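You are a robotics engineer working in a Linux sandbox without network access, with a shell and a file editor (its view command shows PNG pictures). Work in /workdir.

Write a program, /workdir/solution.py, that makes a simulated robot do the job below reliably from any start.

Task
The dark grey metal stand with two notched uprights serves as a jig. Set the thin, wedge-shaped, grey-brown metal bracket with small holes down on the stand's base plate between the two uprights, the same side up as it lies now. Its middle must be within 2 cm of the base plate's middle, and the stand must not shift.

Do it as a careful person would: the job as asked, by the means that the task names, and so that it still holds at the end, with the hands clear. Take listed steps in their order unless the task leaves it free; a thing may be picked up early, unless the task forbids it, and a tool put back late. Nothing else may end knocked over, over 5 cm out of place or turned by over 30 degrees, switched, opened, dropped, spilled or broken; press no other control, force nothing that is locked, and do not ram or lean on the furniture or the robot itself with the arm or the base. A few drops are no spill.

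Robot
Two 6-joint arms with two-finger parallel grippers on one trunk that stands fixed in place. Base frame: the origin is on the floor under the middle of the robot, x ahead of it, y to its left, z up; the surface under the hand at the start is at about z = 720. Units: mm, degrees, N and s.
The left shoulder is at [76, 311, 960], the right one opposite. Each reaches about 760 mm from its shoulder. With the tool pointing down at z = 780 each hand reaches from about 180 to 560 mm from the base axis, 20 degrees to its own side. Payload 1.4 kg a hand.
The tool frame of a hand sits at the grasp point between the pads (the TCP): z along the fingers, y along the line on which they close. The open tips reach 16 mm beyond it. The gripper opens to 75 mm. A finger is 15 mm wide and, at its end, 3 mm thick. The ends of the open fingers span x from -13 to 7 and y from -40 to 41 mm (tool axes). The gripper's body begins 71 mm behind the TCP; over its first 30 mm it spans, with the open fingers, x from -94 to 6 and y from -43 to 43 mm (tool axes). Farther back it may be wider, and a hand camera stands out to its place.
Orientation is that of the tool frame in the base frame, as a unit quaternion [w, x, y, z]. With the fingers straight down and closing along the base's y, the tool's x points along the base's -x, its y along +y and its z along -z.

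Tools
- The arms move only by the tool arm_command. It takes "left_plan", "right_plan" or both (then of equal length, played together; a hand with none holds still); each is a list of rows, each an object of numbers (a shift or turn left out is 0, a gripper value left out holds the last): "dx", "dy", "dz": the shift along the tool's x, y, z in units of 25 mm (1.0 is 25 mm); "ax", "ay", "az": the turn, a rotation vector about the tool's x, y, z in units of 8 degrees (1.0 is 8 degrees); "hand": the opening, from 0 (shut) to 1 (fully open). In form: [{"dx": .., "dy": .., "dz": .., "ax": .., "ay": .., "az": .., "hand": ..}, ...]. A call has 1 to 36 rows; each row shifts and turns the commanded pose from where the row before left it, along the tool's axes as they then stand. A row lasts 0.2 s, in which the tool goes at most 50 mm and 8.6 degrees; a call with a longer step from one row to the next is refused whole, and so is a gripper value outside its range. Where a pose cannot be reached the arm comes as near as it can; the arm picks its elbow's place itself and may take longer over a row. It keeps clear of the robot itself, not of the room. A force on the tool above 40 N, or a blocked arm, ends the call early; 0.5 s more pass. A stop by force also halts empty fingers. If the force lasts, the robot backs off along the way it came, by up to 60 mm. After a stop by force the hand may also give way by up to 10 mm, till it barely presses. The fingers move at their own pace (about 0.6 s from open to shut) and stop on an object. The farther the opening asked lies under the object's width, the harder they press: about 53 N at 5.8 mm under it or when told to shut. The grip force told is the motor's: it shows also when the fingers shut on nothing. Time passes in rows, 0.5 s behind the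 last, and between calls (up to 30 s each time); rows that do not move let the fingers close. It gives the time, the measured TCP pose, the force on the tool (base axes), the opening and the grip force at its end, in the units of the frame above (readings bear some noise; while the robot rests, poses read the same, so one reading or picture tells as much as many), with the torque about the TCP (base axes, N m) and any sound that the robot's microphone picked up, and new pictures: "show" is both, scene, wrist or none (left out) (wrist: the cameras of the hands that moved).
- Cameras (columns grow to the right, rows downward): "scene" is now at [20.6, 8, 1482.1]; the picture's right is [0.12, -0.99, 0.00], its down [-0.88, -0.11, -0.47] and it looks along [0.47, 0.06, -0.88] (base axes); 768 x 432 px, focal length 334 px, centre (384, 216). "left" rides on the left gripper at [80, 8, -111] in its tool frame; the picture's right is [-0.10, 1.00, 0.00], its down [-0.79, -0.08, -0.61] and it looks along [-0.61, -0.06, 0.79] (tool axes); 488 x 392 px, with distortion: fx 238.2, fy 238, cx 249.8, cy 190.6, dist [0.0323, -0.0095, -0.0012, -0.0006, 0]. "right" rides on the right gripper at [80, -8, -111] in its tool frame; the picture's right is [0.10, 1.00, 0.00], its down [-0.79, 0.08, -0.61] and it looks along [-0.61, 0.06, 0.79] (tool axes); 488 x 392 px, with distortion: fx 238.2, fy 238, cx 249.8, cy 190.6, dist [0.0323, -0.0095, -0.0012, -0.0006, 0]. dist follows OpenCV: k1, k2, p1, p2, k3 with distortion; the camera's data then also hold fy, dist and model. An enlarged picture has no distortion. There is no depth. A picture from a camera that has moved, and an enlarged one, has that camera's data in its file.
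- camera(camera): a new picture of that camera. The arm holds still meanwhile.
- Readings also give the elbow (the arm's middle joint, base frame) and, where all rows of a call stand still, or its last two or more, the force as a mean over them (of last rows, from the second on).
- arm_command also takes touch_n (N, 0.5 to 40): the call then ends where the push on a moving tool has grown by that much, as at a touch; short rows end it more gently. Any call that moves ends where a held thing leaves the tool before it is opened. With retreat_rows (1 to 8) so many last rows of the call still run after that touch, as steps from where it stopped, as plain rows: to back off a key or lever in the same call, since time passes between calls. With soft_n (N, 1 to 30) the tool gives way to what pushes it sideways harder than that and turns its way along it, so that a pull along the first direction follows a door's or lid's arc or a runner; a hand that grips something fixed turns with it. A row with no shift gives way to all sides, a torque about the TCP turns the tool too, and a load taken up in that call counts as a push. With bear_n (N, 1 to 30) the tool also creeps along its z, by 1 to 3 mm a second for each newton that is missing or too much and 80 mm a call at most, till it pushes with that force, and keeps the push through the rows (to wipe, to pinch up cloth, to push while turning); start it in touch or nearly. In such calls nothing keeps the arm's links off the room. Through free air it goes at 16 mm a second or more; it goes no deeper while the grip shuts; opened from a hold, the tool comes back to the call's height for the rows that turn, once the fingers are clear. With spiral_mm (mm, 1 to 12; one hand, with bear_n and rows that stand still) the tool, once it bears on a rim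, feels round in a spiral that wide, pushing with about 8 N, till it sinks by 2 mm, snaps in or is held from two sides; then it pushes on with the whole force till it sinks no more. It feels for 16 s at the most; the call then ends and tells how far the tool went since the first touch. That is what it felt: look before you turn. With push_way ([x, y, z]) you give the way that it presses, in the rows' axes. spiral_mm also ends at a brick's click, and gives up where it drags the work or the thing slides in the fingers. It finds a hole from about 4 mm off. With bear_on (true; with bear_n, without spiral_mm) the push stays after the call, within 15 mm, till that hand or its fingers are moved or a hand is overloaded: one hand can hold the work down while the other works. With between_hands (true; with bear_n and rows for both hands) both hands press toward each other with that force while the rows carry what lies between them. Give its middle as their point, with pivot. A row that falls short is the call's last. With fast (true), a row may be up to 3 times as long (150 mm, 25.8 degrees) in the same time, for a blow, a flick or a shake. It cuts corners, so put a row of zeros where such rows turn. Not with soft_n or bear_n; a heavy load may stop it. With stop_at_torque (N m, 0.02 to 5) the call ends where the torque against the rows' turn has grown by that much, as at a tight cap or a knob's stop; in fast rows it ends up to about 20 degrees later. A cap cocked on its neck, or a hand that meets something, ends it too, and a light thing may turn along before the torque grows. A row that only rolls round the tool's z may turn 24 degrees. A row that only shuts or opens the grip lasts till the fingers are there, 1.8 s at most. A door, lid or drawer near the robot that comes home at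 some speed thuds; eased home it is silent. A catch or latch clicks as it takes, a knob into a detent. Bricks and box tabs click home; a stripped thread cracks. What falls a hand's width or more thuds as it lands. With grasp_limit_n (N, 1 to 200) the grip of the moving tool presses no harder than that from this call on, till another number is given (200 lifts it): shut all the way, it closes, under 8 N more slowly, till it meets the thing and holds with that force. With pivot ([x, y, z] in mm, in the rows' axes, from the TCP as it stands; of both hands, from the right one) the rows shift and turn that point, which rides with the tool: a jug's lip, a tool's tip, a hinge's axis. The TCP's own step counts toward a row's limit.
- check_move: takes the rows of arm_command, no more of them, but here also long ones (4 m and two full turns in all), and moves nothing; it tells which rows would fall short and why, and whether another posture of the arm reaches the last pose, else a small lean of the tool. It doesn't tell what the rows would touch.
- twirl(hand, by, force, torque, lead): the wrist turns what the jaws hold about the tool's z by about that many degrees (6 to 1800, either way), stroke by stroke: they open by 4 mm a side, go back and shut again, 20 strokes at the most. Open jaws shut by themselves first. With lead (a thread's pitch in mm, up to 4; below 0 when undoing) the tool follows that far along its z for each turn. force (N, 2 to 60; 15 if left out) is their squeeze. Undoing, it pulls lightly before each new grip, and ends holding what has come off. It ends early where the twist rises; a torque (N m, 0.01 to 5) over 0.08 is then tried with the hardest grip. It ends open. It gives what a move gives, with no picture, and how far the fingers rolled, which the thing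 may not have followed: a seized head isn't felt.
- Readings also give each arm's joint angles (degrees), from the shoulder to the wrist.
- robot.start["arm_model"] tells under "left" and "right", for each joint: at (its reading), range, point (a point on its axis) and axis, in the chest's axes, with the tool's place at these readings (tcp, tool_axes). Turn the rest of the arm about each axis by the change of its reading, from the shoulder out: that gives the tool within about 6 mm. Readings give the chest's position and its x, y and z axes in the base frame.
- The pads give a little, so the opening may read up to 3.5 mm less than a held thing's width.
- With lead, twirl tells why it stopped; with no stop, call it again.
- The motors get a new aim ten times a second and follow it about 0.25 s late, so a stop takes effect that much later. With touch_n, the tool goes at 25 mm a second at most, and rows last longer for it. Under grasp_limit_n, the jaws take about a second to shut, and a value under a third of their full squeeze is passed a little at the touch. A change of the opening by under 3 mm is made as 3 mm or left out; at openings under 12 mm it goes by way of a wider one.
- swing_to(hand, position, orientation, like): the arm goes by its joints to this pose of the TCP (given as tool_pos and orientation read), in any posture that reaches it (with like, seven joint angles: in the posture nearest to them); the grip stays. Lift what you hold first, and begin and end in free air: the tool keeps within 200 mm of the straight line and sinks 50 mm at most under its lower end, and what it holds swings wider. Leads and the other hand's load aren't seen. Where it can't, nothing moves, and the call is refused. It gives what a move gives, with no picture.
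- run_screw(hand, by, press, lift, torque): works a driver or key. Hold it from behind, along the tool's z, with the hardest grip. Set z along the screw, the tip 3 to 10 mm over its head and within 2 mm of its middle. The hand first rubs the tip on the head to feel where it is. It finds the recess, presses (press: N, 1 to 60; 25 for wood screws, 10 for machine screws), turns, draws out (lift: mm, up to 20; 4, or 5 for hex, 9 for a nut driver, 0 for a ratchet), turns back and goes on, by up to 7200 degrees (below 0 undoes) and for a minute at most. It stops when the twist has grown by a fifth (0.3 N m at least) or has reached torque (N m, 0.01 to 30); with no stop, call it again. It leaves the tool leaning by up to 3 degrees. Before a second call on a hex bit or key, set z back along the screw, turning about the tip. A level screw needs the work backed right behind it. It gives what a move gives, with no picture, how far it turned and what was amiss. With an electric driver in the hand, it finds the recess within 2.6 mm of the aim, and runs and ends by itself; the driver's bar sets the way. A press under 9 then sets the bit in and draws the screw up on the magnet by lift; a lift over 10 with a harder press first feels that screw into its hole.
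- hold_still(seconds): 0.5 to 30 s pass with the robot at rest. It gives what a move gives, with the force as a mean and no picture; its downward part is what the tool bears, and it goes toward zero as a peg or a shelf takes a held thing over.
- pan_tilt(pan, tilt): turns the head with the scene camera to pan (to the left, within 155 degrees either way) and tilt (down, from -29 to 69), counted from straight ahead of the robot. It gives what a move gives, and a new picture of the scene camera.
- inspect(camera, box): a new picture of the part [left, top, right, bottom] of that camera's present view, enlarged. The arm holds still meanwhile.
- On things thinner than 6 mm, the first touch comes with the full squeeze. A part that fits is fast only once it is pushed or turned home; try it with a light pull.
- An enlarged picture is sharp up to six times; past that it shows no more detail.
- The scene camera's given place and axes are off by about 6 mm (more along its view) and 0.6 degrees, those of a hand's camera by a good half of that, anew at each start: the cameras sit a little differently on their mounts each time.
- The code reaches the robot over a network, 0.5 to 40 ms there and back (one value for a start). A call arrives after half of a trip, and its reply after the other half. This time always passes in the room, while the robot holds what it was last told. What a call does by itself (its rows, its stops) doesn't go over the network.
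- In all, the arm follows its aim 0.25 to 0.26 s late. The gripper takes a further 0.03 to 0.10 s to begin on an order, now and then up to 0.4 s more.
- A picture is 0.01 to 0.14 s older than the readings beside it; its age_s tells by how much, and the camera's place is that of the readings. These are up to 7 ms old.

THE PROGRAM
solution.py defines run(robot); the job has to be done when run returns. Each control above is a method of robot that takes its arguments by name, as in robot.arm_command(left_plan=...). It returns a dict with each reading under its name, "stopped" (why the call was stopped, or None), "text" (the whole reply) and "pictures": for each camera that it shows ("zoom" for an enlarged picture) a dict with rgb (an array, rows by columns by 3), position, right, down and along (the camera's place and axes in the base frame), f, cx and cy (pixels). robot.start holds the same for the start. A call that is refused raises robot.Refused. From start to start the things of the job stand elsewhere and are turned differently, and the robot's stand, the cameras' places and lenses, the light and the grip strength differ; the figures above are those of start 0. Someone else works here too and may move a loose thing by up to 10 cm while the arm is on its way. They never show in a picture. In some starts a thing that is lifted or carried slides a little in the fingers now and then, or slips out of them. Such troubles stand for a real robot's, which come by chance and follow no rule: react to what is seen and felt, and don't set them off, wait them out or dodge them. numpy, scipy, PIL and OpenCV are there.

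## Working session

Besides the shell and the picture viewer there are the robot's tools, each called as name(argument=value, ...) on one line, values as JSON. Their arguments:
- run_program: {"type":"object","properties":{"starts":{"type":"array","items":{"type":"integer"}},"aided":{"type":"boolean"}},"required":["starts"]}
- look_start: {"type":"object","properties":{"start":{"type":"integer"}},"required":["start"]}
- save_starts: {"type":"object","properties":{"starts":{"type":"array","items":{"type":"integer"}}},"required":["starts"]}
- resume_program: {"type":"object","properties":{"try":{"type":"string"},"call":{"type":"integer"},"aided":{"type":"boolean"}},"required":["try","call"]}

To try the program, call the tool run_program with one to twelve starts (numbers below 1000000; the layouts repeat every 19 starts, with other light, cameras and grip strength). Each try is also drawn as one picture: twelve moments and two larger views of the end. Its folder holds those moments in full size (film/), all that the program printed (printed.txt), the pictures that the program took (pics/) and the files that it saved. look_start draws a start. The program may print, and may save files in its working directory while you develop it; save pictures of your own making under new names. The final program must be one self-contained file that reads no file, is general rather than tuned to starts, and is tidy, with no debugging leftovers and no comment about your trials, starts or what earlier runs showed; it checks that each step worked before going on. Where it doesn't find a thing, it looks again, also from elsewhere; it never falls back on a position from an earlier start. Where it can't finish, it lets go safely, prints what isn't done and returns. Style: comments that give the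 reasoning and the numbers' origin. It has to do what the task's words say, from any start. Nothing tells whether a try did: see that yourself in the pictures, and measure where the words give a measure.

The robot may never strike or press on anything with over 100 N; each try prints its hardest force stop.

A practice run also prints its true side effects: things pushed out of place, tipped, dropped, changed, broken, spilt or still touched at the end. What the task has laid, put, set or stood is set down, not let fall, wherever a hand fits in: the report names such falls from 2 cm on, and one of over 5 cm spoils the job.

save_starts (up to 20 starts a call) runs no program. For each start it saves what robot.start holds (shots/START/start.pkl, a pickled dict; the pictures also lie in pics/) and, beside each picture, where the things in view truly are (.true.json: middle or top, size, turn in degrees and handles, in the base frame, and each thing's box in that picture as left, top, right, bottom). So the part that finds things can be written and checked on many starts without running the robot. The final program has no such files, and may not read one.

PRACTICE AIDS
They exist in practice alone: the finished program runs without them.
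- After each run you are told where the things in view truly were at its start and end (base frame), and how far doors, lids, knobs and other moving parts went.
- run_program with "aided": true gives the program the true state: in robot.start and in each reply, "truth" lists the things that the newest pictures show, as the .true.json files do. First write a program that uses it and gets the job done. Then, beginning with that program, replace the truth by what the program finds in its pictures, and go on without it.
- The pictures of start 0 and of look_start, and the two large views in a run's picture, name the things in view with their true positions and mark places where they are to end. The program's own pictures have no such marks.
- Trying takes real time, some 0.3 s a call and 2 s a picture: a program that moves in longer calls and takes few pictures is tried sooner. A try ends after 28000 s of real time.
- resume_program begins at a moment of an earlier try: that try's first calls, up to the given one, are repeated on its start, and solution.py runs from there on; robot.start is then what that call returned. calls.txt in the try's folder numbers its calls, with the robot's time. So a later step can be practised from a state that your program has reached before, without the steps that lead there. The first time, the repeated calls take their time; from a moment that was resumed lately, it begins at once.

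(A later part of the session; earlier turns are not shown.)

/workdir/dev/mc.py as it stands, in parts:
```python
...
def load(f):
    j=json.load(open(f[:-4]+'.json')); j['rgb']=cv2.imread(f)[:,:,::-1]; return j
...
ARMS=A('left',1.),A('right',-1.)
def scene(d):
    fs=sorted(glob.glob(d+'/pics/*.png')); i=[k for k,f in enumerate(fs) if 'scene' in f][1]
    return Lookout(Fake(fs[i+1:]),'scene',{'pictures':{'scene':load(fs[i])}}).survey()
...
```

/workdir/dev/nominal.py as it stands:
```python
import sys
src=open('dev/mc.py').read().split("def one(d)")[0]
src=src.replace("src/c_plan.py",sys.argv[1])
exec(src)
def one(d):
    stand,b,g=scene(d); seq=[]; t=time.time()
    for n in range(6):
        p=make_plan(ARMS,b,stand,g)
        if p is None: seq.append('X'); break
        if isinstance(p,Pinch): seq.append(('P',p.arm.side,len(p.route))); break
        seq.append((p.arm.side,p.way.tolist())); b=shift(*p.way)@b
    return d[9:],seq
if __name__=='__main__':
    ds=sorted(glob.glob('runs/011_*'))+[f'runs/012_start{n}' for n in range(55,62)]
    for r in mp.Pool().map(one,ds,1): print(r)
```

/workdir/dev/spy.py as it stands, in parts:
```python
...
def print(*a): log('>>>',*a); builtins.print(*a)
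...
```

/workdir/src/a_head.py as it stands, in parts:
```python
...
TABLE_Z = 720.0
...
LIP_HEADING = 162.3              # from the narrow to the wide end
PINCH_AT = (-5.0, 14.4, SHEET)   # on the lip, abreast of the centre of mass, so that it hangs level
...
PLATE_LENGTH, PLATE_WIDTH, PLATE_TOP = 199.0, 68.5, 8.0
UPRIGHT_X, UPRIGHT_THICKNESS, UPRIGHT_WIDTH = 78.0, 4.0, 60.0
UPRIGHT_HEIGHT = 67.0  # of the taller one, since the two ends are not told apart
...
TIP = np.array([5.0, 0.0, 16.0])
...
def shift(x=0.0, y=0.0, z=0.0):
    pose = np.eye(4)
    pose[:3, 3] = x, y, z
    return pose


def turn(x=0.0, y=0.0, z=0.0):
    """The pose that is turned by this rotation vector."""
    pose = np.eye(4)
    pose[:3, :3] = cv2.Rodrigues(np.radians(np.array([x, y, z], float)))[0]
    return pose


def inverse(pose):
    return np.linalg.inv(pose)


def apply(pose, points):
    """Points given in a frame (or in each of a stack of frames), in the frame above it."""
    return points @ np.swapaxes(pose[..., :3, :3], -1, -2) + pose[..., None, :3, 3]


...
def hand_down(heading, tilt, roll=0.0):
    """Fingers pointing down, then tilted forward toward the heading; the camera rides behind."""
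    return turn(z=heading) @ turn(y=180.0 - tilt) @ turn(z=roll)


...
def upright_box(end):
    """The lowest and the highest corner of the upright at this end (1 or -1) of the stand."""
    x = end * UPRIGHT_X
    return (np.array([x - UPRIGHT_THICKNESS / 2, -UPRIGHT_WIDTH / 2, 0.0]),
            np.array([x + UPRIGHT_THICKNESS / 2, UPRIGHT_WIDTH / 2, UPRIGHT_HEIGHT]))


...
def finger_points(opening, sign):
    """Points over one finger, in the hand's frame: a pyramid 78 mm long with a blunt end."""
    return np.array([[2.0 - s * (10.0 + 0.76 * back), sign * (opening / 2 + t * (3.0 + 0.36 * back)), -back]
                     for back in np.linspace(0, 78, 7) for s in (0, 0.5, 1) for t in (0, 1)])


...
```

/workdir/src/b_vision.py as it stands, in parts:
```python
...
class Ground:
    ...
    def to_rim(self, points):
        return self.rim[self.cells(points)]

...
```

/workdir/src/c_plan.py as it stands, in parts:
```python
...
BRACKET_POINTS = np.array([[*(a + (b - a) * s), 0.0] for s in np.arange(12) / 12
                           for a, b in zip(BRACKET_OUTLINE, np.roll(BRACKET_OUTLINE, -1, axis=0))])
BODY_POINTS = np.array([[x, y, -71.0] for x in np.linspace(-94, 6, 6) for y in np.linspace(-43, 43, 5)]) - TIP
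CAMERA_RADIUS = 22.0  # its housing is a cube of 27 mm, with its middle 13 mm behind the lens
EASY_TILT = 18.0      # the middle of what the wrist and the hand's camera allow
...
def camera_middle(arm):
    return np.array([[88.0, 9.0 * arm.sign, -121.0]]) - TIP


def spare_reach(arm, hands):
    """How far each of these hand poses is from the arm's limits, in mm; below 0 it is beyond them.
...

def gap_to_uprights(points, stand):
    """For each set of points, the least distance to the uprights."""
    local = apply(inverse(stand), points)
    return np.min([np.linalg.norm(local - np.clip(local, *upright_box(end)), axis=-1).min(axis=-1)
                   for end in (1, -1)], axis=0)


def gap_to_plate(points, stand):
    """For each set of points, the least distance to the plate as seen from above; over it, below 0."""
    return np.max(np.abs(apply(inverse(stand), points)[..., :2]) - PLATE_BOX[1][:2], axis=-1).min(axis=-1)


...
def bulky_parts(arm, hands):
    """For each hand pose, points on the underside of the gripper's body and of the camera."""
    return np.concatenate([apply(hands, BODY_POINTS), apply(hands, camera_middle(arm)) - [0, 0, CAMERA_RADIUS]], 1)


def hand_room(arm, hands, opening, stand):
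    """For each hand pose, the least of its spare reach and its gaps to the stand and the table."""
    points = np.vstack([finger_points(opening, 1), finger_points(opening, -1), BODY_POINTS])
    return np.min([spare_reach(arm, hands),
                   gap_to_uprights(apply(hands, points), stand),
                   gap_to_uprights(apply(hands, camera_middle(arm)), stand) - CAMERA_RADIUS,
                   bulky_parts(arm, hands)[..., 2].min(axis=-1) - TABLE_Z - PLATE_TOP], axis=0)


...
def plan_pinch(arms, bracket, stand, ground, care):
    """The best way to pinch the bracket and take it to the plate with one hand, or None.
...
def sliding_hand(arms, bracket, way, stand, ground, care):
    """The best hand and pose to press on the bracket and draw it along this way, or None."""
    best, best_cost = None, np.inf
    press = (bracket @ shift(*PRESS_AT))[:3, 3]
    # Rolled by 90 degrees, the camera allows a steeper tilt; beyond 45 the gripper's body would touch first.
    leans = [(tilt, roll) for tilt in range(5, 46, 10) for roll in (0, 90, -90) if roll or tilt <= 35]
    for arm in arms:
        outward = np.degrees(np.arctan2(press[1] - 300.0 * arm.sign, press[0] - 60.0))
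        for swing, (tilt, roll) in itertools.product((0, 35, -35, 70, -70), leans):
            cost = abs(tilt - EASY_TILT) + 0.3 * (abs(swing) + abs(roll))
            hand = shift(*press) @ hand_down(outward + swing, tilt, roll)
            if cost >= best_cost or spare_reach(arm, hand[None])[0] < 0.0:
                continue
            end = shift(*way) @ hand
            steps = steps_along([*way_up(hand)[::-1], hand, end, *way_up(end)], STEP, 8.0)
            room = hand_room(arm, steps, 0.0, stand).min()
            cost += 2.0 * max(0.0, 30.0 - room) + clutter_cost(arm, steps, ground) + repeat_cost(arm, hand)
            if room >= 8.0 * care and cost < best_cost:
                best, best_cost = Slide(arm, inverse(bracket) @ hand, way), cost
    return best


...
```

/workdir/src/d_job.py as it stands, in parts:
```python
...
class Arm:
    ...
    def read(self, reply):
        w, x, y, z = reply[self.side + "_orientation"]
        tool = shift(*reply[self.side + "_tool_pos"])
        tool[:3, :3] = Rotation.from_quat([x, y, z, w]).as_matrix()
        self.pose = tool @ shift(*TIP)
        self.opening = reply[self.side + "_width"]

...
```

View /workdir/runs/026_start230124/film.png

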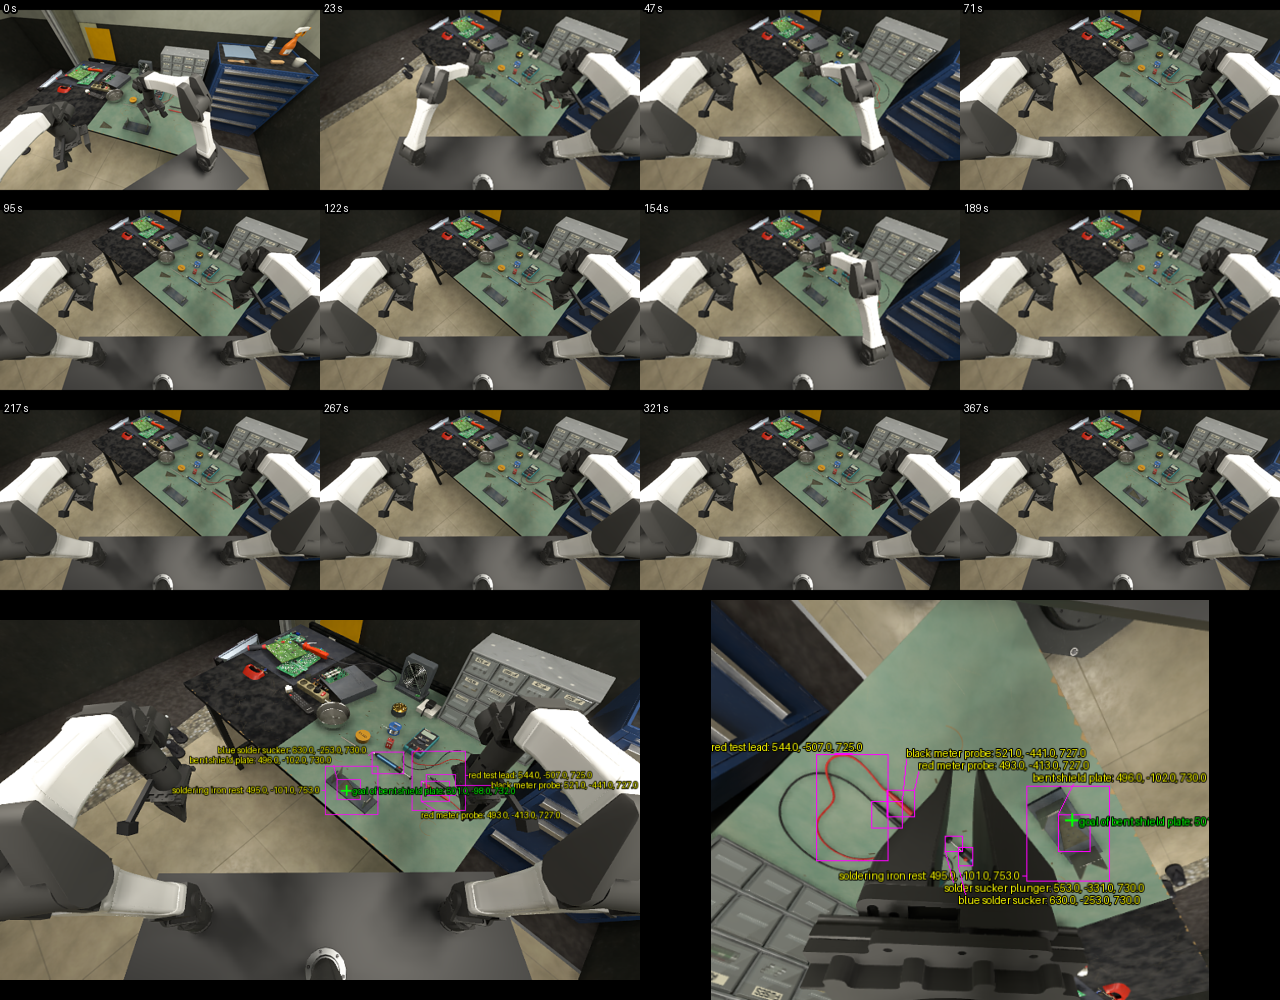

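```bash
cd /workdir; python dev/miss2.py 011 012 013 014 015 016 017 018 019 020 021 022 023 024 026 | grep -v "roll 0 " | cut -c1-150
```

```text
019_start61       r roll -90 tilt 15 17 lean 7 1.68 [4.3 2.4 3. ] way [100. 140.] err [-35.1   5.3] turn -62.0
020_start61       r roll -90 tilt 15 18 lean 27 1.59 [3.2 1.6 4.2] way [100. 120.] err [-18.   16.9] turn -65.0
012_start55       r roll -90 tilt 25 28 lean -3 1.58 [4.7 1.3 2.7] way [-60.  40.] err [-2.2 -3. ] turn 0.0
011_start50       l roll -90 tilt 35 37 lean -46 1.74 [ 2.4 -5.1  4.6] rejected
011_start50       l roll -90 tilt 35 34 lean -47 1.74 [-0.3 -2.8 15.4] rejected
011_start50       l roll -90 tilt 35 36 lean -46 1.75 [ 2.8 -1.6  4.1] way [   0. -160.] err [4.2 6.3] turn 0.0
012_start58       l roll -90 tilt 35 36 lean -43 1.70 [ 1.  -4.9 -0.5] way [ -60. -180.] err [23.  28.6] turn 3.0
012_start777777   l roll -90 tilt 35 36 lean -46 1.75 [ 0.6 -2.  -1.7] way [   0. -160.] err [23.2 32.2] turn 21.0
013_start58       l roll -90 tilt 35 36 lean -43 1.73 [ 3.8 -4.3 -0.3] way [ -60. -180.] err [23.5 29.2] turn 6.0
013_start777777   l roll -90 tilt 35 37 lean -47 1.75 [ 1.5 -4.  -1.3] way [   0. -160.] err [6.  3.4] turn 0.0
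022_start318251   l roll -90 tilt 35 37 lean -44 1.72 [ 4.8 -4.5  6.1] rejected
023_start141166   l roll -90 tilt 35 36 lean -46 1.74 [ 1.9 -5.9  7.1] rejected
023_start141166   l roll -90 tilt 35 36 lean -46 1.75 [ 7.2 -4.8  6.9] rejected
023_start141166   l roll -90 tilt 35 37 lean -46 1.75 [ 3.6 -2.8  6.7] rejected
023_start318251   l roll -90 tilt 35 37 lean -43 1.73 [ 2.6 -5.6  6.4] rejected
023_start318251   l roll -90 tilt 35 36 lean -44 1.74 [ 5.6 -4.2  6.5] rejected
023_start318251   l roll -90 tilt 35 37 lean -45 1.74 [ 6.7 -5.1  6. ] rejected
023_start318251   l roll -90 tilt 35 38 lean -70 1.75 [-1.  -8.   8.7] rejected
023_start318251   l roll -90 tilt 35 38 lean -73 1.72 [  6.9 -11.2   9.5] rejected
023_start318251   l roll -90 tilt 35 37 lean -74 1.73 [  6.  -11.    9.3] rejected
024_start127160   l roll -90 tilt 35 37 lean -47 1.76 [ 4.5 -5.3  6.4] way [   0. -160.] err [1.5 4.8] turn 0.0
024_start141166   l roll -90 tilt 35 37 lean -46 1.74 [ 2.3 -6.1  7.4] way [  20. -140.] err [ 1.5 11.6] turn -1.0
024_start318251   l roll -90 tilt 35 37 lean -44 1.75 [ 3.6 -4.1  6.3] way [ -60. -180.] err [2.9 6.3] turn 0.0
024_start515162   l roll -90 tilt 35 35 lean -83 1.77 [-0.1 -5.4 -1.2] way [-20. -80.] err [ 8.  28.8] turn 0.0
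024_start633301   l roll -90 tilt 35 37 lean -46 1.75 [ 1.8 -5.5 -0.3] way [   0. -160.] err [3.  4.3] turn 0.0
024_start76020    l roll -90 tilt 35 35 lean -43 1.72 [ 2.1 -2.9 -0.9] way [ -40. -140.] err [26.1 35.8] turn 3.0
024_start76020    l roll -90 tilt 35 36 lean -55 1.74 [ 1.5 -3.1 -0. ] way [  0. -60.] err [2.2 6.3] turn -3.0
024_start867764   l roll -90 tilt 35 37 lean -45 1.73 [ 2.6 -4.5 -0.4] way [  20. -140.] err [ 0.4 12. ] turn -5.0
026_start697206   l roll -90 tilt 35 37 lean -42 1.71 [-0.  -3.3  0.4] way [ -60. -160.] err [1.4 6.9] turn 1.0
023_start141166   l roll -90 tilt 45 47 lean -45 1.76 [ 1.1 -5.4  7.6] rejected
023_start141166   l roll -90 tilt 45 46 lean -46 1.76 [ 4.7 -1.9  6.9] rejected
023_start141166   l roll -90 tilt 45 47 lean -45 1.75 [ 3.9 -2.1  7.1] rejected
023_start141166   l roll -90 tilt 45 46 lean -43 1.77 [ 3.3 -3.   6.2] rejected
023_start141166   l roll -90 tilt 45 47 lean -44 1.75 [ 5.  -2.4  6.6] rejected
023_start141166   l roll -90 tilt 45 47 lean -44 1.74 [ 3.6 -2.4  6.2] rejected
024_start141166   l roll -90 tilt 45 47 lean -53 1.73 [ 1.2 -4.8  6.8] way [  0. -40.] err [ 5.6 16.7] turn -7.0
024_start515162   l roll -90 tilt 45 46 lean -44 1.74 [ 2.6 -6.3  1.8] way [  20. -140.] err [23.1 83.2] turn 34.0
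024_start867764   l roll -90 tilt 45 45 lean -49 1.58 [ 0.9 -3.6  0.1] way [  0. -40.] err [ 7.2 16.2] turn -1.0
026_start230124   l roll -90 tilt 45 45 lean -47 1.75 [ 3.6 -2.6 -0.9] way [  20. -140.] err [33.8 53.3] turn 30.0
026_start230124   r roll -90 tilt 45 46 lean -29 1.75 [ 2.4  1.1 -3. ] way [  0. -80.] err [21.1 47. ] turn -3.0
026_start230124   r roll -90 tilt 45 46 lean -32 1.62 [ 2.2 -2.1 -3.8] way [-20. -40.] err [13.4 30. ] turn 0.0
026_start230124   r roll -90 tilt 45 47 lean -32 1.69 [ 4.   0.  -4.3] way [  0. -40.] err [ 6.8 26.5] turn 0.0
026_start230124   r roll -90 tilt 45 46 lean -33 1.62 [ 2.8 -0.4 -3.7] way [  0. -40.] err [ 5.4 27.1] turn 2.0
026_start230124   r roll -90 tilt 45 47 lean -36 1.69 [ 3.4 -1.7 -3.6] way [  0. -40.] err [ 5.9 28.9] turn 1.0
026_start230124   r roll -90 tilt 45 46 lean -38 1.73 [ 2.1 -1.5 -3.5] way [  0. -40.] err [ 1.2 27.4] turn 3.0
026_start972948   l roll -90 tilt 45 46 lean -46 1.77 [ 5.  -4.   4.6] way [  20. -140.] err [20.7 25. ] turn -6.0
012_start30017    l roll 90 tilt 35 36 lean -55 1.77 [ 1.7 -2.9  0.4] way [-40.  20.] err [-0.2  3.3] turn 0.0
012_start58       r roll 90 tilt 35 36 lean -9 1.66 [5.8 1.  2.8] way [-40. -20.] err [-5.4  2.9] turn 0.0
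012_start777777   r roll 90 tilt 35 36 lean -24 1.76 [ 5.6  2.9 -4.3] way [-40.   0.] err [-2.9 -4. ] turn 3.0
013_start58       r roll 90 tilt 35 37 lean -10 1.64 [6.8 4.3 3. ] way [-40. -20.] err [-1.7  0.7] turn 0.0
014_start58       l roll 90 tilt 35 38 lean -40 1.82 [ 2.6 -3.4  0.9] way [-100.  -80.] err [-2.7  5.3] turn -1.0
022_start318251   l roll 90 tilt 35 39 lean -54 1.78 [ 3.  -6.5  9.2] rejected
022_start318251   l roll 90 tilt 35 38 lean -55 1.79 [ 1.3 -3.4  7.7] rejected
022_start318251   l roll 90 tilt 35 36 lean -55 1.81 [ 0.7 -1.9  5.3] way [ -80. -100.] err [7.6 3. ] turn 0.0
023_start318251   l roll 90 tilt 35 38 lean -80 1.75 [-1.7 -3.9  4.7] way [-80. -80.] err [-1.   5.1] turn -5.0
024_start141166   r roll 90 tilt 35 37 lean 3 1.68 [ 4.4  3.3 -3.4] way [-20. -80.] err [-4.3 -0.9] turn -1.0
024_start228134   l roll 90 tilt 35 38 lean -43 1.80 [ 3.2 -1.1  0.4] way [-140.  -40.] err [-3.6  4.5] turn -1.0
024_start515162   r roll 90 tilt 35 36 lean -35 1.81 [5.6 1.9 1.1] way [ -60. -160.] err [5.7 5.8] turn 0.0
024_start76020    l roll 90 tilt 35 36 lean -57 1.79 [-0.3 -2.5 -2.9] way [-40. -20.] err [-5.3  2.9] turn -5.0
024_start867764   r roll 90 tilt 35 36 lean 0 1.57 [3.8 5.4 0.2] way [ -40. -100.] err [-6.8 -2. ] turn -1.0
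026_start230124   r roll 90 tilt 35 38 lean -41 1.58 [ 7.4  1.  -0.4] way [-80. -40.] err [1.  0.5] turn 0.0
026_start972948   r roll 90 tilt 35 36 lean -8 1.63 [ 5.2  2.5 -0.6] way [-40. -80.] err [3.8 4. ] turn 0.0
022_start318251   l roll 90 tilt 45 47 lean -43 1.78 [ 5.  -4.6  8.9] rejected
026_start230124   r roll 90 tilt 45 46 lean -31 1.80 [6.8 1.3 3.2] way [-20. -40.] err [17.6 34.5] turn 0.0
026_start230124   r roll 90 tilt 45 45 lean -33 1.80 [ 3.8 -0.1  2. ] way [-40. -20.] err [36.5 19. ] turn 0.0
026_start230124   r roll 90 tilt 45 47 lean -34 1.78 [8.6 0.6 0.7] way [-40.   0.] err [35.6 -0.7] turn -1.0
026_start230124   r roll 90 tilt 45 47 lean -39 1.77 [8.6 0.  1.1] way [-40.  20.] err [ 36.3 -17.9] turn 0.0
026_start230124   r roll 90 tilt 45 46 lean -38 1.74 [5.7 1.4 1.1] way [-40.  20.] err [ 35.2 -16.5] turn 0.0
026_start972948   r roll 90 tilt 45 45 lean 4 1.67 [3.1 2.4 0.7] way [-100. -120.] err [92.7 96.9] turn 10.0
```

```bash
cd /workdir; awk '/^SURVEY/{n++} n==2||n==3' runs/026_start230124/log.txt | cut -c1-150; ls runs/026_start230124/pics | head -40; ls runs/026_start230124/film
```

```text
SURVEY scene [690.9   3.1 720. ] -105 [ 509.5 -101.3] -135 rel [-202.    54.6] 
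PLAN ('Slide', ('right', 45, 42), array([  0, -80]))
  36.4 right 17 [637.1, -6.6, 872.2] [-11.3, -6.6, 0.8] 0.0 
       lag [ 5.5  0.4 -4.9] h 141
  37.5 right 3 [653.9, 2.0, 828.0] [-2.4, -1.7, 1.2] 0.0 
       lag [ 4.8 -0.1 -5.7] h 97
    see 7 bracket 1 match 1.71 [683.5  15.  732.4] -106 vs guess [ -9.5 -10.3  12.4] [-0.2  5.1 -0.4]
    bared 0.0
  38.8 right 3 [665.9, 16.2, 777.2] [-9.8, -6.2, 3.4] 0.0 
       lag [ 4.9  0.1 -3.8] h 46
  39.7 right 2 [670.4, 18.1, 757.3] [-4.8, -2.4, 2.1] 0.0 
       lag [ 5.3 -1.8 -3.8] h 26
    see 8 bracket 1 match 1.77 [682.2   7.5 735.2] -106 vs guess [-0.2  0.6  4.8] [ 0.3 -0.7 -0.1]
  40.7 right 2 [670.9, 16.5, 747.9] [-8.8, -5.5, 3.2] 0.0 
       lag [ 5.8 -2.3 -3.7] h 17
  41.5 right 1 [672.3, 17.3, 745.8] [-14.0, -8.4, 4.9] 0.0 
       lag [ 4.6 -3.6 -7.7] h 15
    see 9 bracket 1 match 1.75 [682.7   6.1 736.2] -106 vs guess [1.1 0.9 1. ] [ 0.1 -1.2  0.1]
    offset [-9.2  4.6 11.3] miss [-2.1  1.   3.2]
  43.9 right 9 [678.7, -56.1, 746.0] [5.6, 2.9, -1.1] 0.0 
       lag [ -2.1 -10.3  -8.3] h 15
  44.6 right 1 [673.0, -64.3, 747.0] [8.9, 4.9, -1.8] 0.0 
       lag [-3.2 -8.8 -9.3] h 17
  46.7 right 8 [639.2, -77.9, 858.7] [7.7, 4.5, -2.5] 0.0 
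       lag [ 3.3 -3.2  7.4] h 128
  50.7 right 17 [263.3, -340.8, 985.4] [5.8, 0.3, 1.8] 0.0 
       lag [1.7 0.9 0.6] h 249
    see 10 plate 1 match 1.63 [ 506.4 -114.   716.7] -135 vs guess [-3.2  3.  -3.3] [ 0.5 -0.6  0.7]
    see 11 bracket 1 match 1.75 [712.  -29.9 720. ] -108 vs guess [-0.1 -0.  -0. ] [ 0.  -0.   3.7]
SURVEY scene [712.  -29.9 720. ] -108 [ 506.9 -103.3] -135 rel [-197.6   92. ] 
PLAN ('Slide', ('right', 45, -139), array([-20, -40]))
  57.0 right 14 [658.0, -41.9, 885.4] [-14.0, -4.9, 0.0] 0.0 
       lag [-0.1  0.9 -6.9] h 154
  58.1 right 3 [673.2, -35.5, 840.7] [-14.3, -5.1, 1.4] 0.0 
       lag [ 1.3  1.6 -7. ] h 109
    see 12 bracket 1 match 1.64 [703.9 -17.6 735.9] -110 vs guess [-7.6 -1.3  4.6] [ 1.8  2.1 -1.7]
    bared 0.0
  59.6 right 4 [692.3, -21.8, 781.8] [-6.9, -2.6, 2.9] 0.0 
       lag [ 0.6  3.2 -5.2] h 51
  60.6 right 2 [692.4, -18.9, 760.0] [-15.5, -6.0, 5.4] 0.0 
       lag [ 1.1  3.6 -4.5] h 29
    see 13 bracket 1 match 1.72 [704.1 -20.8 734.7] -109 vs guess [-0.   4.8 -0. ] [0.5 1.5 0.5]
  61.9 right 3 [700.6, -17.6, 751.9] [4.5, 2.1, 0.2] 0.0 
       lag [-2.6  0.7 -9.9] h 22
  62.6 right 1 [701.5, -17.0, 749.9] [11.0, 4.6, -2.3] 0.0 
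       lag [ -6.2  -2.  -14.2] h 20
    see 14 bracket 1 match 1.80 [706.  -23.3 734.6] -109 vs guess [ 1.7  2.6 -0.1] [ 0.3  0.5 -0.1]
    offset [-12.3  10.6  14.9] miss [4.6 5.9 1.4]
  64.2 right 5 [682.3, -53.5, 748.3] [7.6, 2.6, -2.5] 0.0 
       lag [ -7.1  -5.6 -12.8] h 19
  64.9 right 1 [680.9, -55.8, 748.1] [6.2, 2.8, -1.6] 0.0 
       lag [ -6.5  -7.  -12.6] h 18
  67.1 right 8 [649.9, -67.1, 860.6] [7.4, 3.6, -1.5] 0.0 
       lag [-0.5 -2.   4.7] h 130
  70.2 right 13 [267.9, -337.6, 986.2] [4.2, 1.6, 2.3] 0.0 
       lag [-2.9 -2.5 -0.2] h 250
    see 15 plate 1 match 1.64 [ 506.4 -114.   716.6] -135 vs guess [-3.2  3.1 -3.4] [ 0.5 -0.6  0.7]
    see 16 bracket 1 match 1.74 [709.6 -35.4 720. ] -108 vs guess [-1.1  1.2 -0. ] [ 0.  -0.   3.8]
000_left.json
000_left.png
000_right.json
000_right.png
000_scene.json
000_scene.png
003_scene.json
003_scene.png
004_zoom.json
004_zoom.png
005_zoom.json
005_zoom.png
006_zoom.json
006_zoom.png
010_left.json
010_left.png
011_zoom.json
011_zoom.png
014_left.json
014_left.png
018_left.json
018_left.png
024_scene.json
024_scene.png
025_zoom.json
025_zoom.png
026_zoom.json
026_zoom.png
027_zoom.json
027_zoom.png
031_right.json
031_right.png
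032_zoom.json
032_zoom.png
035_right.json
035_right.png
039_right.json
039_right.png
045_scene.json
045_scene.png
00_0s.png
01_23s.png
02_47s.png
03_71s.png
04_95s.png
05_122s.png
06_154s.png
07_189s.png
08_217s.png
09_267s.png
10_321s.png
11_367s.png
```

```bash
cd /workdir; cat > dev/touch45.py <<'E'
import pickle
exec(open('src/a_head.py').read()); exec(open('src/b_vision.py').read()); exec(open('src/c_plan.py').read())
np.set_printoptions(precision=1,suppress=True,linewidth=200)
D=pickle.load(open('runs/026_start230124/data2.pkl','rb'))
class A: sign=-1
stand=shift(509.5,-101.3,720)@turn(z=-135)
h=D[9]['arms']['right'][0]; off=np.array([-9.2,4.6,14])
for way in (0,-20,-40,-60,-80):
    hand=shift(*-off)@shift(0,way)@h
    out=[]
    for z in (-71,-86,-101,-130):
        P=np.array([[x,y,z] for x in np.linspace(-94,6,21) for y in np.linspace(-43,43,9)])-TIP
        out.append(gap_to_uprights(apply(hand,P),stand))
    print(way,np.array(out),gap_to_uprights(apply(hand,camera_middle(A)),stand)-CAMERA_RADIUS)
E
python dev/touch45.py
```

```text
0 [42.7 31.9 21.1  0.3] 55.853464538710185
-20 [29.1 18.   7.   0.6] 68.2213547806915
-40 [20.   8.8  0.   3.3] 82.46943208463526
-60 [11.3  0.7  0.  10.7] 98.34080990870372
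-80 [ 2.2  0.   0.  18.6] 115.29515220458197
```

View /workdir/runs/026_start230124/pics/032_zoom.png

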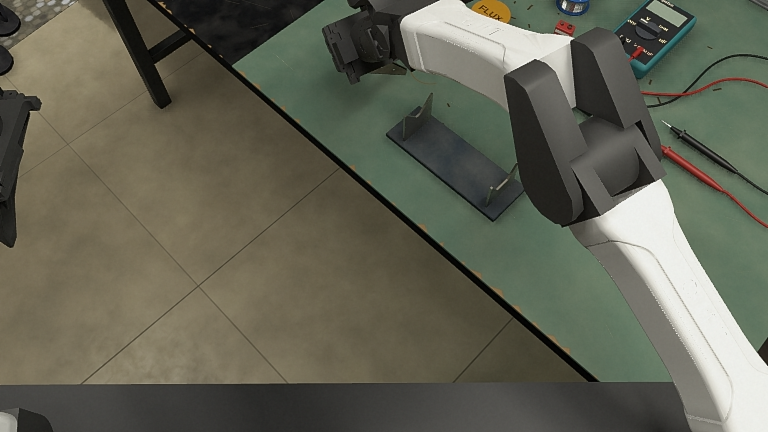

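```bash
cd /workdir; python - <<'E'
s=open('src/c_plan.py').read()
s=s.replace('''BODY_POINTS = np.array([[x, y, -71.0] for x in np.linspace(-94, 6, 6) for y in np.linspace(-43, 43, 5)]) - TIP
''','''UPRIGHT_POINTS = np.array([[x, y, z] for x in (UPRIGHT_X, -UPRIGHT_X) for y in np.linspace(-0.5, 0.5, 7) * UPRIGHT_WIDTH
                           for z in UPRIGHT_HEIGHT - np.array([0.0, 12.0, 24.0])])
# The gripper's body as specified, and as much again behind that for its motor.
BODY_BOX = np.array([[-94.0, -43.0, -131.0], [6.0, 43.0, -71.0]]) - TIP
BODY_POINTS = np.array([[x, y, -71.0] for x in np.linspace(-94, 6, 6) for y in np.linspace(-43, 43, 5)]) - TIP
''')
s=s.replace('''def gap_to_uprights(points, stand):
    """For each set of points, the least distance to the uprights."""
    local = apply(inverse(stand), points)
    return np.min([np.linalg.norm(local - np.clip(local, *upright_box(end)), axis=-1).min(axis=-1)
                   for end in (1, -1)], axis=0)
''','''def gap_to_box(points, box):
    """For each set of points, the least distance to the box with this lowest and highest corner."""
    return np.linalg.norm(points - np.clip(points, *box), axis=-1).min(axis=-1)


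def gap_to_uprights(points, stand):
    return np.min([gap_to_box(apply(inverse(stand), points), upright_box(end)) for end in (1, -1)], axis=0)
''')
s=s.replace('''    points = np.vstack([finger_points(opening, 1), finger_points(opening, -1), BODY_POINTS])
    return np.min([spare_reach(arm, hands),
                   gap_to_uprights(apply(hands, points), stand),
''','''    fingers = np.vstack([finger_points(opening, 1), finger_points(opening, -1)])
    return np.min([spare_reach(arm, hands),
                   gap_to_uprights(apply(hands, fingers), stand),
                   gap_to_box(apply(inverse(hands) @ stand, UPRIGHT_POINTS), BODY_BOX) - UPRIGHT_THICKNESS / 2,
''')
s=s.replace('''    # Rolled by 90 degrees, the camera allows a steeper tilt; beyond 45 the gripper's body would touch first.
    leans = [(tilt, roll) for tilt in range(5, 46, 10) for roll in (0, 90, -90) if roll or tilt <= 35]
''','''    # Tilted by more than 35 degrees, the fingertips slip on the bracket.
    leans = list(itertools.product(range(5, 36, 10), (0, 90, -90)))
''')
open('src/c_plan.py','w').write(s)
E
cat > dev/pocket3.py <<'E'
import sys
src=open('dev/mc.py').read().split("def one(d)")[0]
exec(src)
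def parts(arm,hands,opening,stand):
    fingers = np.vstack([finger_points(opening, 1), finger_points(opening, -1)])
    return np.array([spare_reach(arm, hands).min(), min(gap_to_uprights(apply(hands, fingers), stand).min(),
                   gap_to_box(apply(inverse(hands) @ stand, UPRIGHT_POINTS), BODY_BOX).min() - 2,
                   gap_to_uprights(apply(hands, camera_middle(arm)), stand).min() - CAMERA_RADIUS),
                   bulky_parts(arm, hands)[..., 2].min() - TABLE_Z - PLATE_TOP])
def one(d):
    stand,b,g=scene(d); out=d+f' b {b[:2,3].round()} s {stand[:2,3].round()}\n'
    for y in range(0,-81,-10):
        out+=f'{y:4d} '
        for x in range(-110,-29,10):
            p=shift(x,y)@b; pts=apply(p,BRACKET_POINTS)
            if g.to_rim(p[:3,3])<30: c='r'
            elif gap_to_plate(pts,stand)<5: c='p'
            else:
                c=next((k for k,care in (('4',1.5),('3',1.0),('2',.75),('1',.5),('0',.2)) if plan_pinch(ARMS,p,stand,g,care)),'.')
                pick=p@shift(*PINCH_AT)@hand_down(LIP_HEADING,35)
                q=parts(ARMS[1],pick[None],27,stand)
                c+='/r%02d/p%02d/%d,%d'%(g.to_rim(p[:3,3]),min(99,gap_to_plate(pts,stand)),q[0],q[1])
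            out+=c.ljust(18)
        out+='\n'
    return out
if __name__=='__main__':
    for r in mp.Pool().map(one,['runs/011_start53','runs/024_start141166','runs/024_start515162','runs/024_start867764','runs/026_start230124','runs/026_start972948'],1): print(r)
E
python dev/pocket3.py; python dev/nominal.py src/c_plan.py > /tmp/n_b.txt; diff /tmp/n_a.txt /tmp/n_b.txt; cat /tmp/n_b.txt
```

```text
runs/011_start53 b [627.  94.] s [497. -97.]
   0 r                 r                 r                 r                 r                 r                 ./r30/p46/-14,49  ./r37/p52/-22,44  ./r44/p59/-30,36  
 -10 r                 r                 r                 r                 r                 ./r30/p44/0,37    ./r37/p39/-8,41   ./r44/p45/-16,39  ./r51/p52/-25,30  
 -20 r                 r                 r                 r                 1/r30/p39/13,25   0/r37/p36/5,29    ./r44/p32/-2,35   ./r51/p38/-11,36  ./r58/p45/-19,27  
 -30 r                 r                 r                 1/r30/p36/27,14   2/r37/p32/19,17   1/r44/p29/11,23   ./r51/p25/2,29    ./r58/p31/-5,34   ./r65/p38/-13,25  
 -40 r                 r                 0/r30/p34/41,6    1/r37/p29/33,6    1/r44/p25/24,12   2/r51/p22/16,17   0/r58/p18/8,23    ./r65/p24/0,29    ./r72/p31/-8,25   
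 -50 r                 0/r30/p29/55,8    ./r37/p26/47,2    0/r44/p22/38,0    0/r51/p18/30,6    1/r58/p15/22,11   1/r65/p10/14,18   0/r72/p17/5,23    ./r79/p24/-2,27   
 -60 1/r30/p26/69,5    ./r37/p22/61,3    ./r44/p19/52,0    ./r51/p15/44,2    0/r58/p11/36,0    0/r65/p08/27,6    p                 1/r79/p10/11,17   ./r86/p17/2,24    
 -70 0/r38/p19/74,1    ./r44/p14/66,0    ./r51/p12/58,0    ./r58/p08/50,0    p                 p                 p                 p                 0/r93/p10/7,18    
 -80 ./r46/p12/80,0    ./r52/p07/72,0    ./r58/p05/64,0    p                 p                 p                 p                 p                 p                 

runs/024_start141166 b [630.  99.] s [502. -92.]
   0 r                 r                 r                 r                 r                 r                 r                 ./r36/p52/-28,44  ./r43/p60/-36,36  
 -10 r                 r                 r                 r                 r                 r                 ./r36/p39/-14,41  ./r43/p45/-23,39  ./r50/p53/-31,30  
 -20 r                 r                 r                 r                 r                 ./r36/p37/0,29    ./r43/p32/-9,35   ./r50/p38/-17,36  ./r57/p45/-25,26  
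 -30 r                 r                 r                 r                 1/r36/p33/13,18   0/r43/p29/4,23    ./r50/p25/-3,29   ./r57/p31/-11,34  ./r64/p38/-19,24  
 -40 r                 r                 0/r30/p34/35,6    0/r37/p29/26,6    1/r43/p25/18,12   1/r50/p22/10,17   ./r57/p18/2,23    ./r64/p24/-5,29   ./r71/p31/-14,25  
 -50 r                 0/r30/p29/49,9    ./r37/p27/40,2    0/r44/p22/32,1    0/r51/p18/24,6    1/r57/p15/16,12   0/r64/p11/8,18    ./r71/p17/0,23    ./r78/p24/-8,27   
 -60 1/r30/p27/63,5    0/r37/p22/54,4    ./r44/p20/46,0    ./r51/p15/38,1    0/r58/p11/30,1    0/r65/p08/21,7    p                 0/r78/p10/5,17    ./r85/p17/-3,24   
 -70 0/r37/p19/68,2    ./r44/p15/60,0    ./r51/p13/52,0    ./r58/p08/44,0    p                 p                 p                 p                 ./r92/p10/1,18    
 -80 ./r44/p12/74,0    ./r51/p08/66,0    ./r58/p05/58,0    p                 p                 p                 p                 p                 p                 

runs/024_start515162 b [631. 102.] s [501. -89.]
   0 r                 r                 r                 r                 r                 r                 ./r30/p46/-23,49  ./r37/p53/-31,44  ./r44/p60/-39,35  
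 -10 r                 r                 r                 r                 r                 ./r30/p43/-9,37   ./r37/p39/-17,42  ./r44/p46/-25,39  ./r51/p53/-33,30  
 -20 r                 r                 r                 r                 0/r31/p40/4,26    ./r37/p36/-3,30   ./r44/p32/-11,35  ./r51/p39/-19,36  ./r58/p46/-27,26  
 -30 r                 r                 r                 2/r32/p36/18,15   1/r39/p33/10,18   ./r45/p29/2,24    ./r51/p25/-5,29   ./r58/p32/-13,34  ./r65/p39/-21,24  
 -40 r                 r                 0/r32/p34/32,6    0/r39/p29/24,6    1/r46/p26/16,12   0/r53/p22/8,18    ./r59/p18/0,24    ./r65/p25/-7,30   ./r72/p32/-16,24  
 -50 r                 0/r32/p29/46,8    ./r39/p26/38,1    0/r46/p22/30,1    0/r53/p19/22,6    1/r60/p15/14,12   0/r67/p11/6,18    ./r73/p18/-2,24   ./r79/p25/-10,26  
 -60 0/r32/p26/60,5    ./r39/p22/52,3    ./r46/p19/44,0    ./r53/p15/36,1    0/r60/p12/28,1    0/r67/p08/20,7    p                 ./r81/p11/3,18    ./r87/p18/-5,24   
 -70 0/r39/p19/66,2    ./r46/p14/58,0    ./r53/p12/50,0    ./r60/p08/42,0    ./r67/p05/33,1    p                 p                 p                 ./r95/p11/0,18    
 -80 ./r46/p12/72,0    ./r53/p07/64,0    ./r60/p05/56,0    p                 p                 p                 p                 p                 p                 

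runs/024_start867764 b [634. 103.] s [507. -89.]
   0 r                 r                 r                 r                 r                 r                 ./r32/p46/-26,49  ./r39/p53/-34,44  ./r46/p60/-42,36  
 -10 r                 r                 r                 r                 r                 ./r32/p44/-12,38  ./r39/p39/-20,42  ./r46/p46/-28,40  ./r53/p53/-36,31  
 -20 r                 r                 r                 r                 ./r32/p40/1,26    ./r39/p37/-6,30   ./r46/p32/-14,35  ./r53/p39/-22,36  ./r60/p46/-30,27  
 -30 r                 r                 r                 2/r32/p37/15,15   0/r39/p33/7,18    ./r46/p30/0,24    ./r53/p25/-8,29   ./r60/p32/-16,35  ./r67/p39/-24,25  
 -40 r                 r                 0/r32/p34/29,7    0/r39/p30/21,6    1/r46/p26/13,12   0/r53/p23/5,18    ./r60/p18/-2,24   ./r67/p25/-11,29  ./r74/p32/-19,25  
 -50 r                 0/r32/p30/43,9    ./r39/p27/35,1    0/r46/p23/27,1    0/r53/p19/19,6    1/r60/p16/11,12   ./r67/p11/2,18    ./r74/p17/-5,23   ./r81/p25/-13,27  
 -60 1/r32/p27/57,6    0/r39/p23/49,4    ./r46/p20/41,0    ./r53/p16/33,1    ./r60/p12/24,1    0/r67/p09/16,7    p                 ./r81/p10/0,18    ./r88/p17/-8,24   
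 -70 0/r39/p20/63,2    ./r46/p16/55,0    ./r53/p13/47,0    ./r60/p09/38,0    ./r67/p05/30,1    p                 p                 p                 ./r95/p10/-3,18   
 -80 ./r46/p13/69,0    ./r53/p09/61,0    ./r60/p06/52,0    p                 p                 p                 p                 p                 p                 

runs/026_start230124 b [637.  90.] s [ 510. -101.]
   0 r                 r                 r                 r                 r                 r                 ./r30/p46/-20,48  ./r37/p52/-28,44  ./r44/p59/-36,36  
 -10 r                 r                 r                 r                 r                 ./r30/p44/-6,37   ./r37/p39/-14,41  ./r44/p45/-22,40  ./r51/p52/-31,31  
 -20 r                 r                 r                 r                 0/r30/p39/7,25    ./r37/p37/0,29    ./r44/p32/-9,34   ./r51/p38/-17,37  ./r58/p45/-25,27  
 -30 r                 r                 r                 2/r30/p37/21,15   1/r37/p32/13,17   0/r44/p30/4,23    ./r51/p25/-3,29   ./r58/p31/-11,35  ./r65/p38/-19,25  
 -40 r                 r                 0/r30/p33/35,7    0/r37/p30/27,6    1/r44/p25/18,11   1/r51/p23/10,17   ./r58/p18/2,23    ./r65/p24/-6,29   ./r72/p31/-14,25  
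 -50 r                 0/r30/p30/49,9    ./r37/p26/40,2    0/r44/p23/32,0    0/r51/p18/24,5    1/r58/p16/16,11   0/r65/p11/7,17    ./r72/p17/0,23    ./r79/p24/-9,28   
 -60 1/r30/p27/63,5    0/r37/p22/54,4    ./r44/p19/46,1    ./r51/p16/38,1    0/r58/p11/29,0    0/r65/p09/21,6    p                 0/r79/p09/4,17    ./r86/p17/-4,23   
 -70 0/r37/p20/68,1    ./r44/p15/60,0    ./r51/p12/52,0    ./r58/p08/43,1    p                 p                 p                 p                 ./r93/p09/0,17    
 -80 ./r44/p13/74,0    ./r51/p08/65,0    ./r58/p05/57,0    p                 p                 p                 p                 p                 p                 

runs/026_start972948 b [631.  92.] s [501. -98.]
   0 r                 r                 r                 r                 r                 r                 ./r30/p46/-16,49  ./r37/p52/-24,44  ./r44/p59/-33,36  
 -10 r                 r                 r                 r                 r                 ./r30/p44/-2,37   ./r37/p39/-10,41  ./r44/p45/-19,39  ./r51/p52/-27,30  
 -20 r                 r                 r                 r                 1/r30/p39/11,25   ./r37/p36/2,29    ./r44/p32/-5,35   ./r51/p38/-13,36  ./r58/p45/-21,26  
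 -30 r                 r                 r                 1/r30/p36/25,14   2/r37/p32/16,17   0/r44/p29/8,23    ./r51/p25/0,29    ./r58/p31/-7,34   ./r65/p38/-15,24  
 -40 r                 r                 0/r30/p34/39,6    0/r37/p29/30,6    1/r44/p25/22,12   1/r51/p22/14,17   0/r58/p18/6,23    ./r65/p24/-2,29   ./r72/p31/-10,24  
 -50 r                 0/r30/p29/52,8    ./r37/p26/44,2    0/r44/p22/36,0    0/r51/p18/28,6    1/r58/p15/20,12   1/r65/p10/11,18   ./r72/p17/3,23    ./r79/p24/-5,27   
 -60 1/r30/p26/66,5    ./r37/p22/58,3    ./r44/p19/50,0    ./r51/p15/42,2    0/r58/p11/34,1    0/r65/p08/25,7    p                 0/r79/p10/8,17    ./r86/p17/0,24    
 -70 0/r37/p19/72,1    ./r44/p14/64,0    ./r51/p12/56,0    ./r58/p08/47,0    p                 p                 p                 p                 0/r93/p10/5,18    
 -80 ./r44/p12/78,0    ./r51/p07/70,0    ./r58/p05/61,0    p                 p                 p                 p                 p                 p                 

('start43', [('P', 'right', 3)])
('start44', [('P', 'right', 3)])
('start45', [('P', 'right', 3)])
('start46', [('P', 'right', 3)])
('start47', [('left', [-40, 0]), ('P', 'right', 4)])
('start48', [('P', 'right', 3)])
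('start49', [('left', [0, -60]), ('P', 'right', 3)])
('start50', [('left', [0, -160]), ('P', 'right', 3)])
('start51', [('P', 'right', 4)])
('start52', [('P', 'right', 3)])
('start53', [('left', [-60, -40]), ('P', 'right', 4)])
('start54', [('P', 'right', 4)])
('start55', [('right', [-60, 40]), ('P', 'right', 4)])
('start56', [('left', [-120, -120]), ('P', 'right', 2)])
('start57', [('left', [-120, -120]), ('P', 'right', 4)])
('start58', [('left', [-60, -180]), ('P', 'right', 3)])
('start59', [('left', [-80, -60]), ('P', 'right', 4)])
('start60', [('left', [-40, -100]), ('P', 'right', 3)])
('start61', [('P', 'right', 4)])
```

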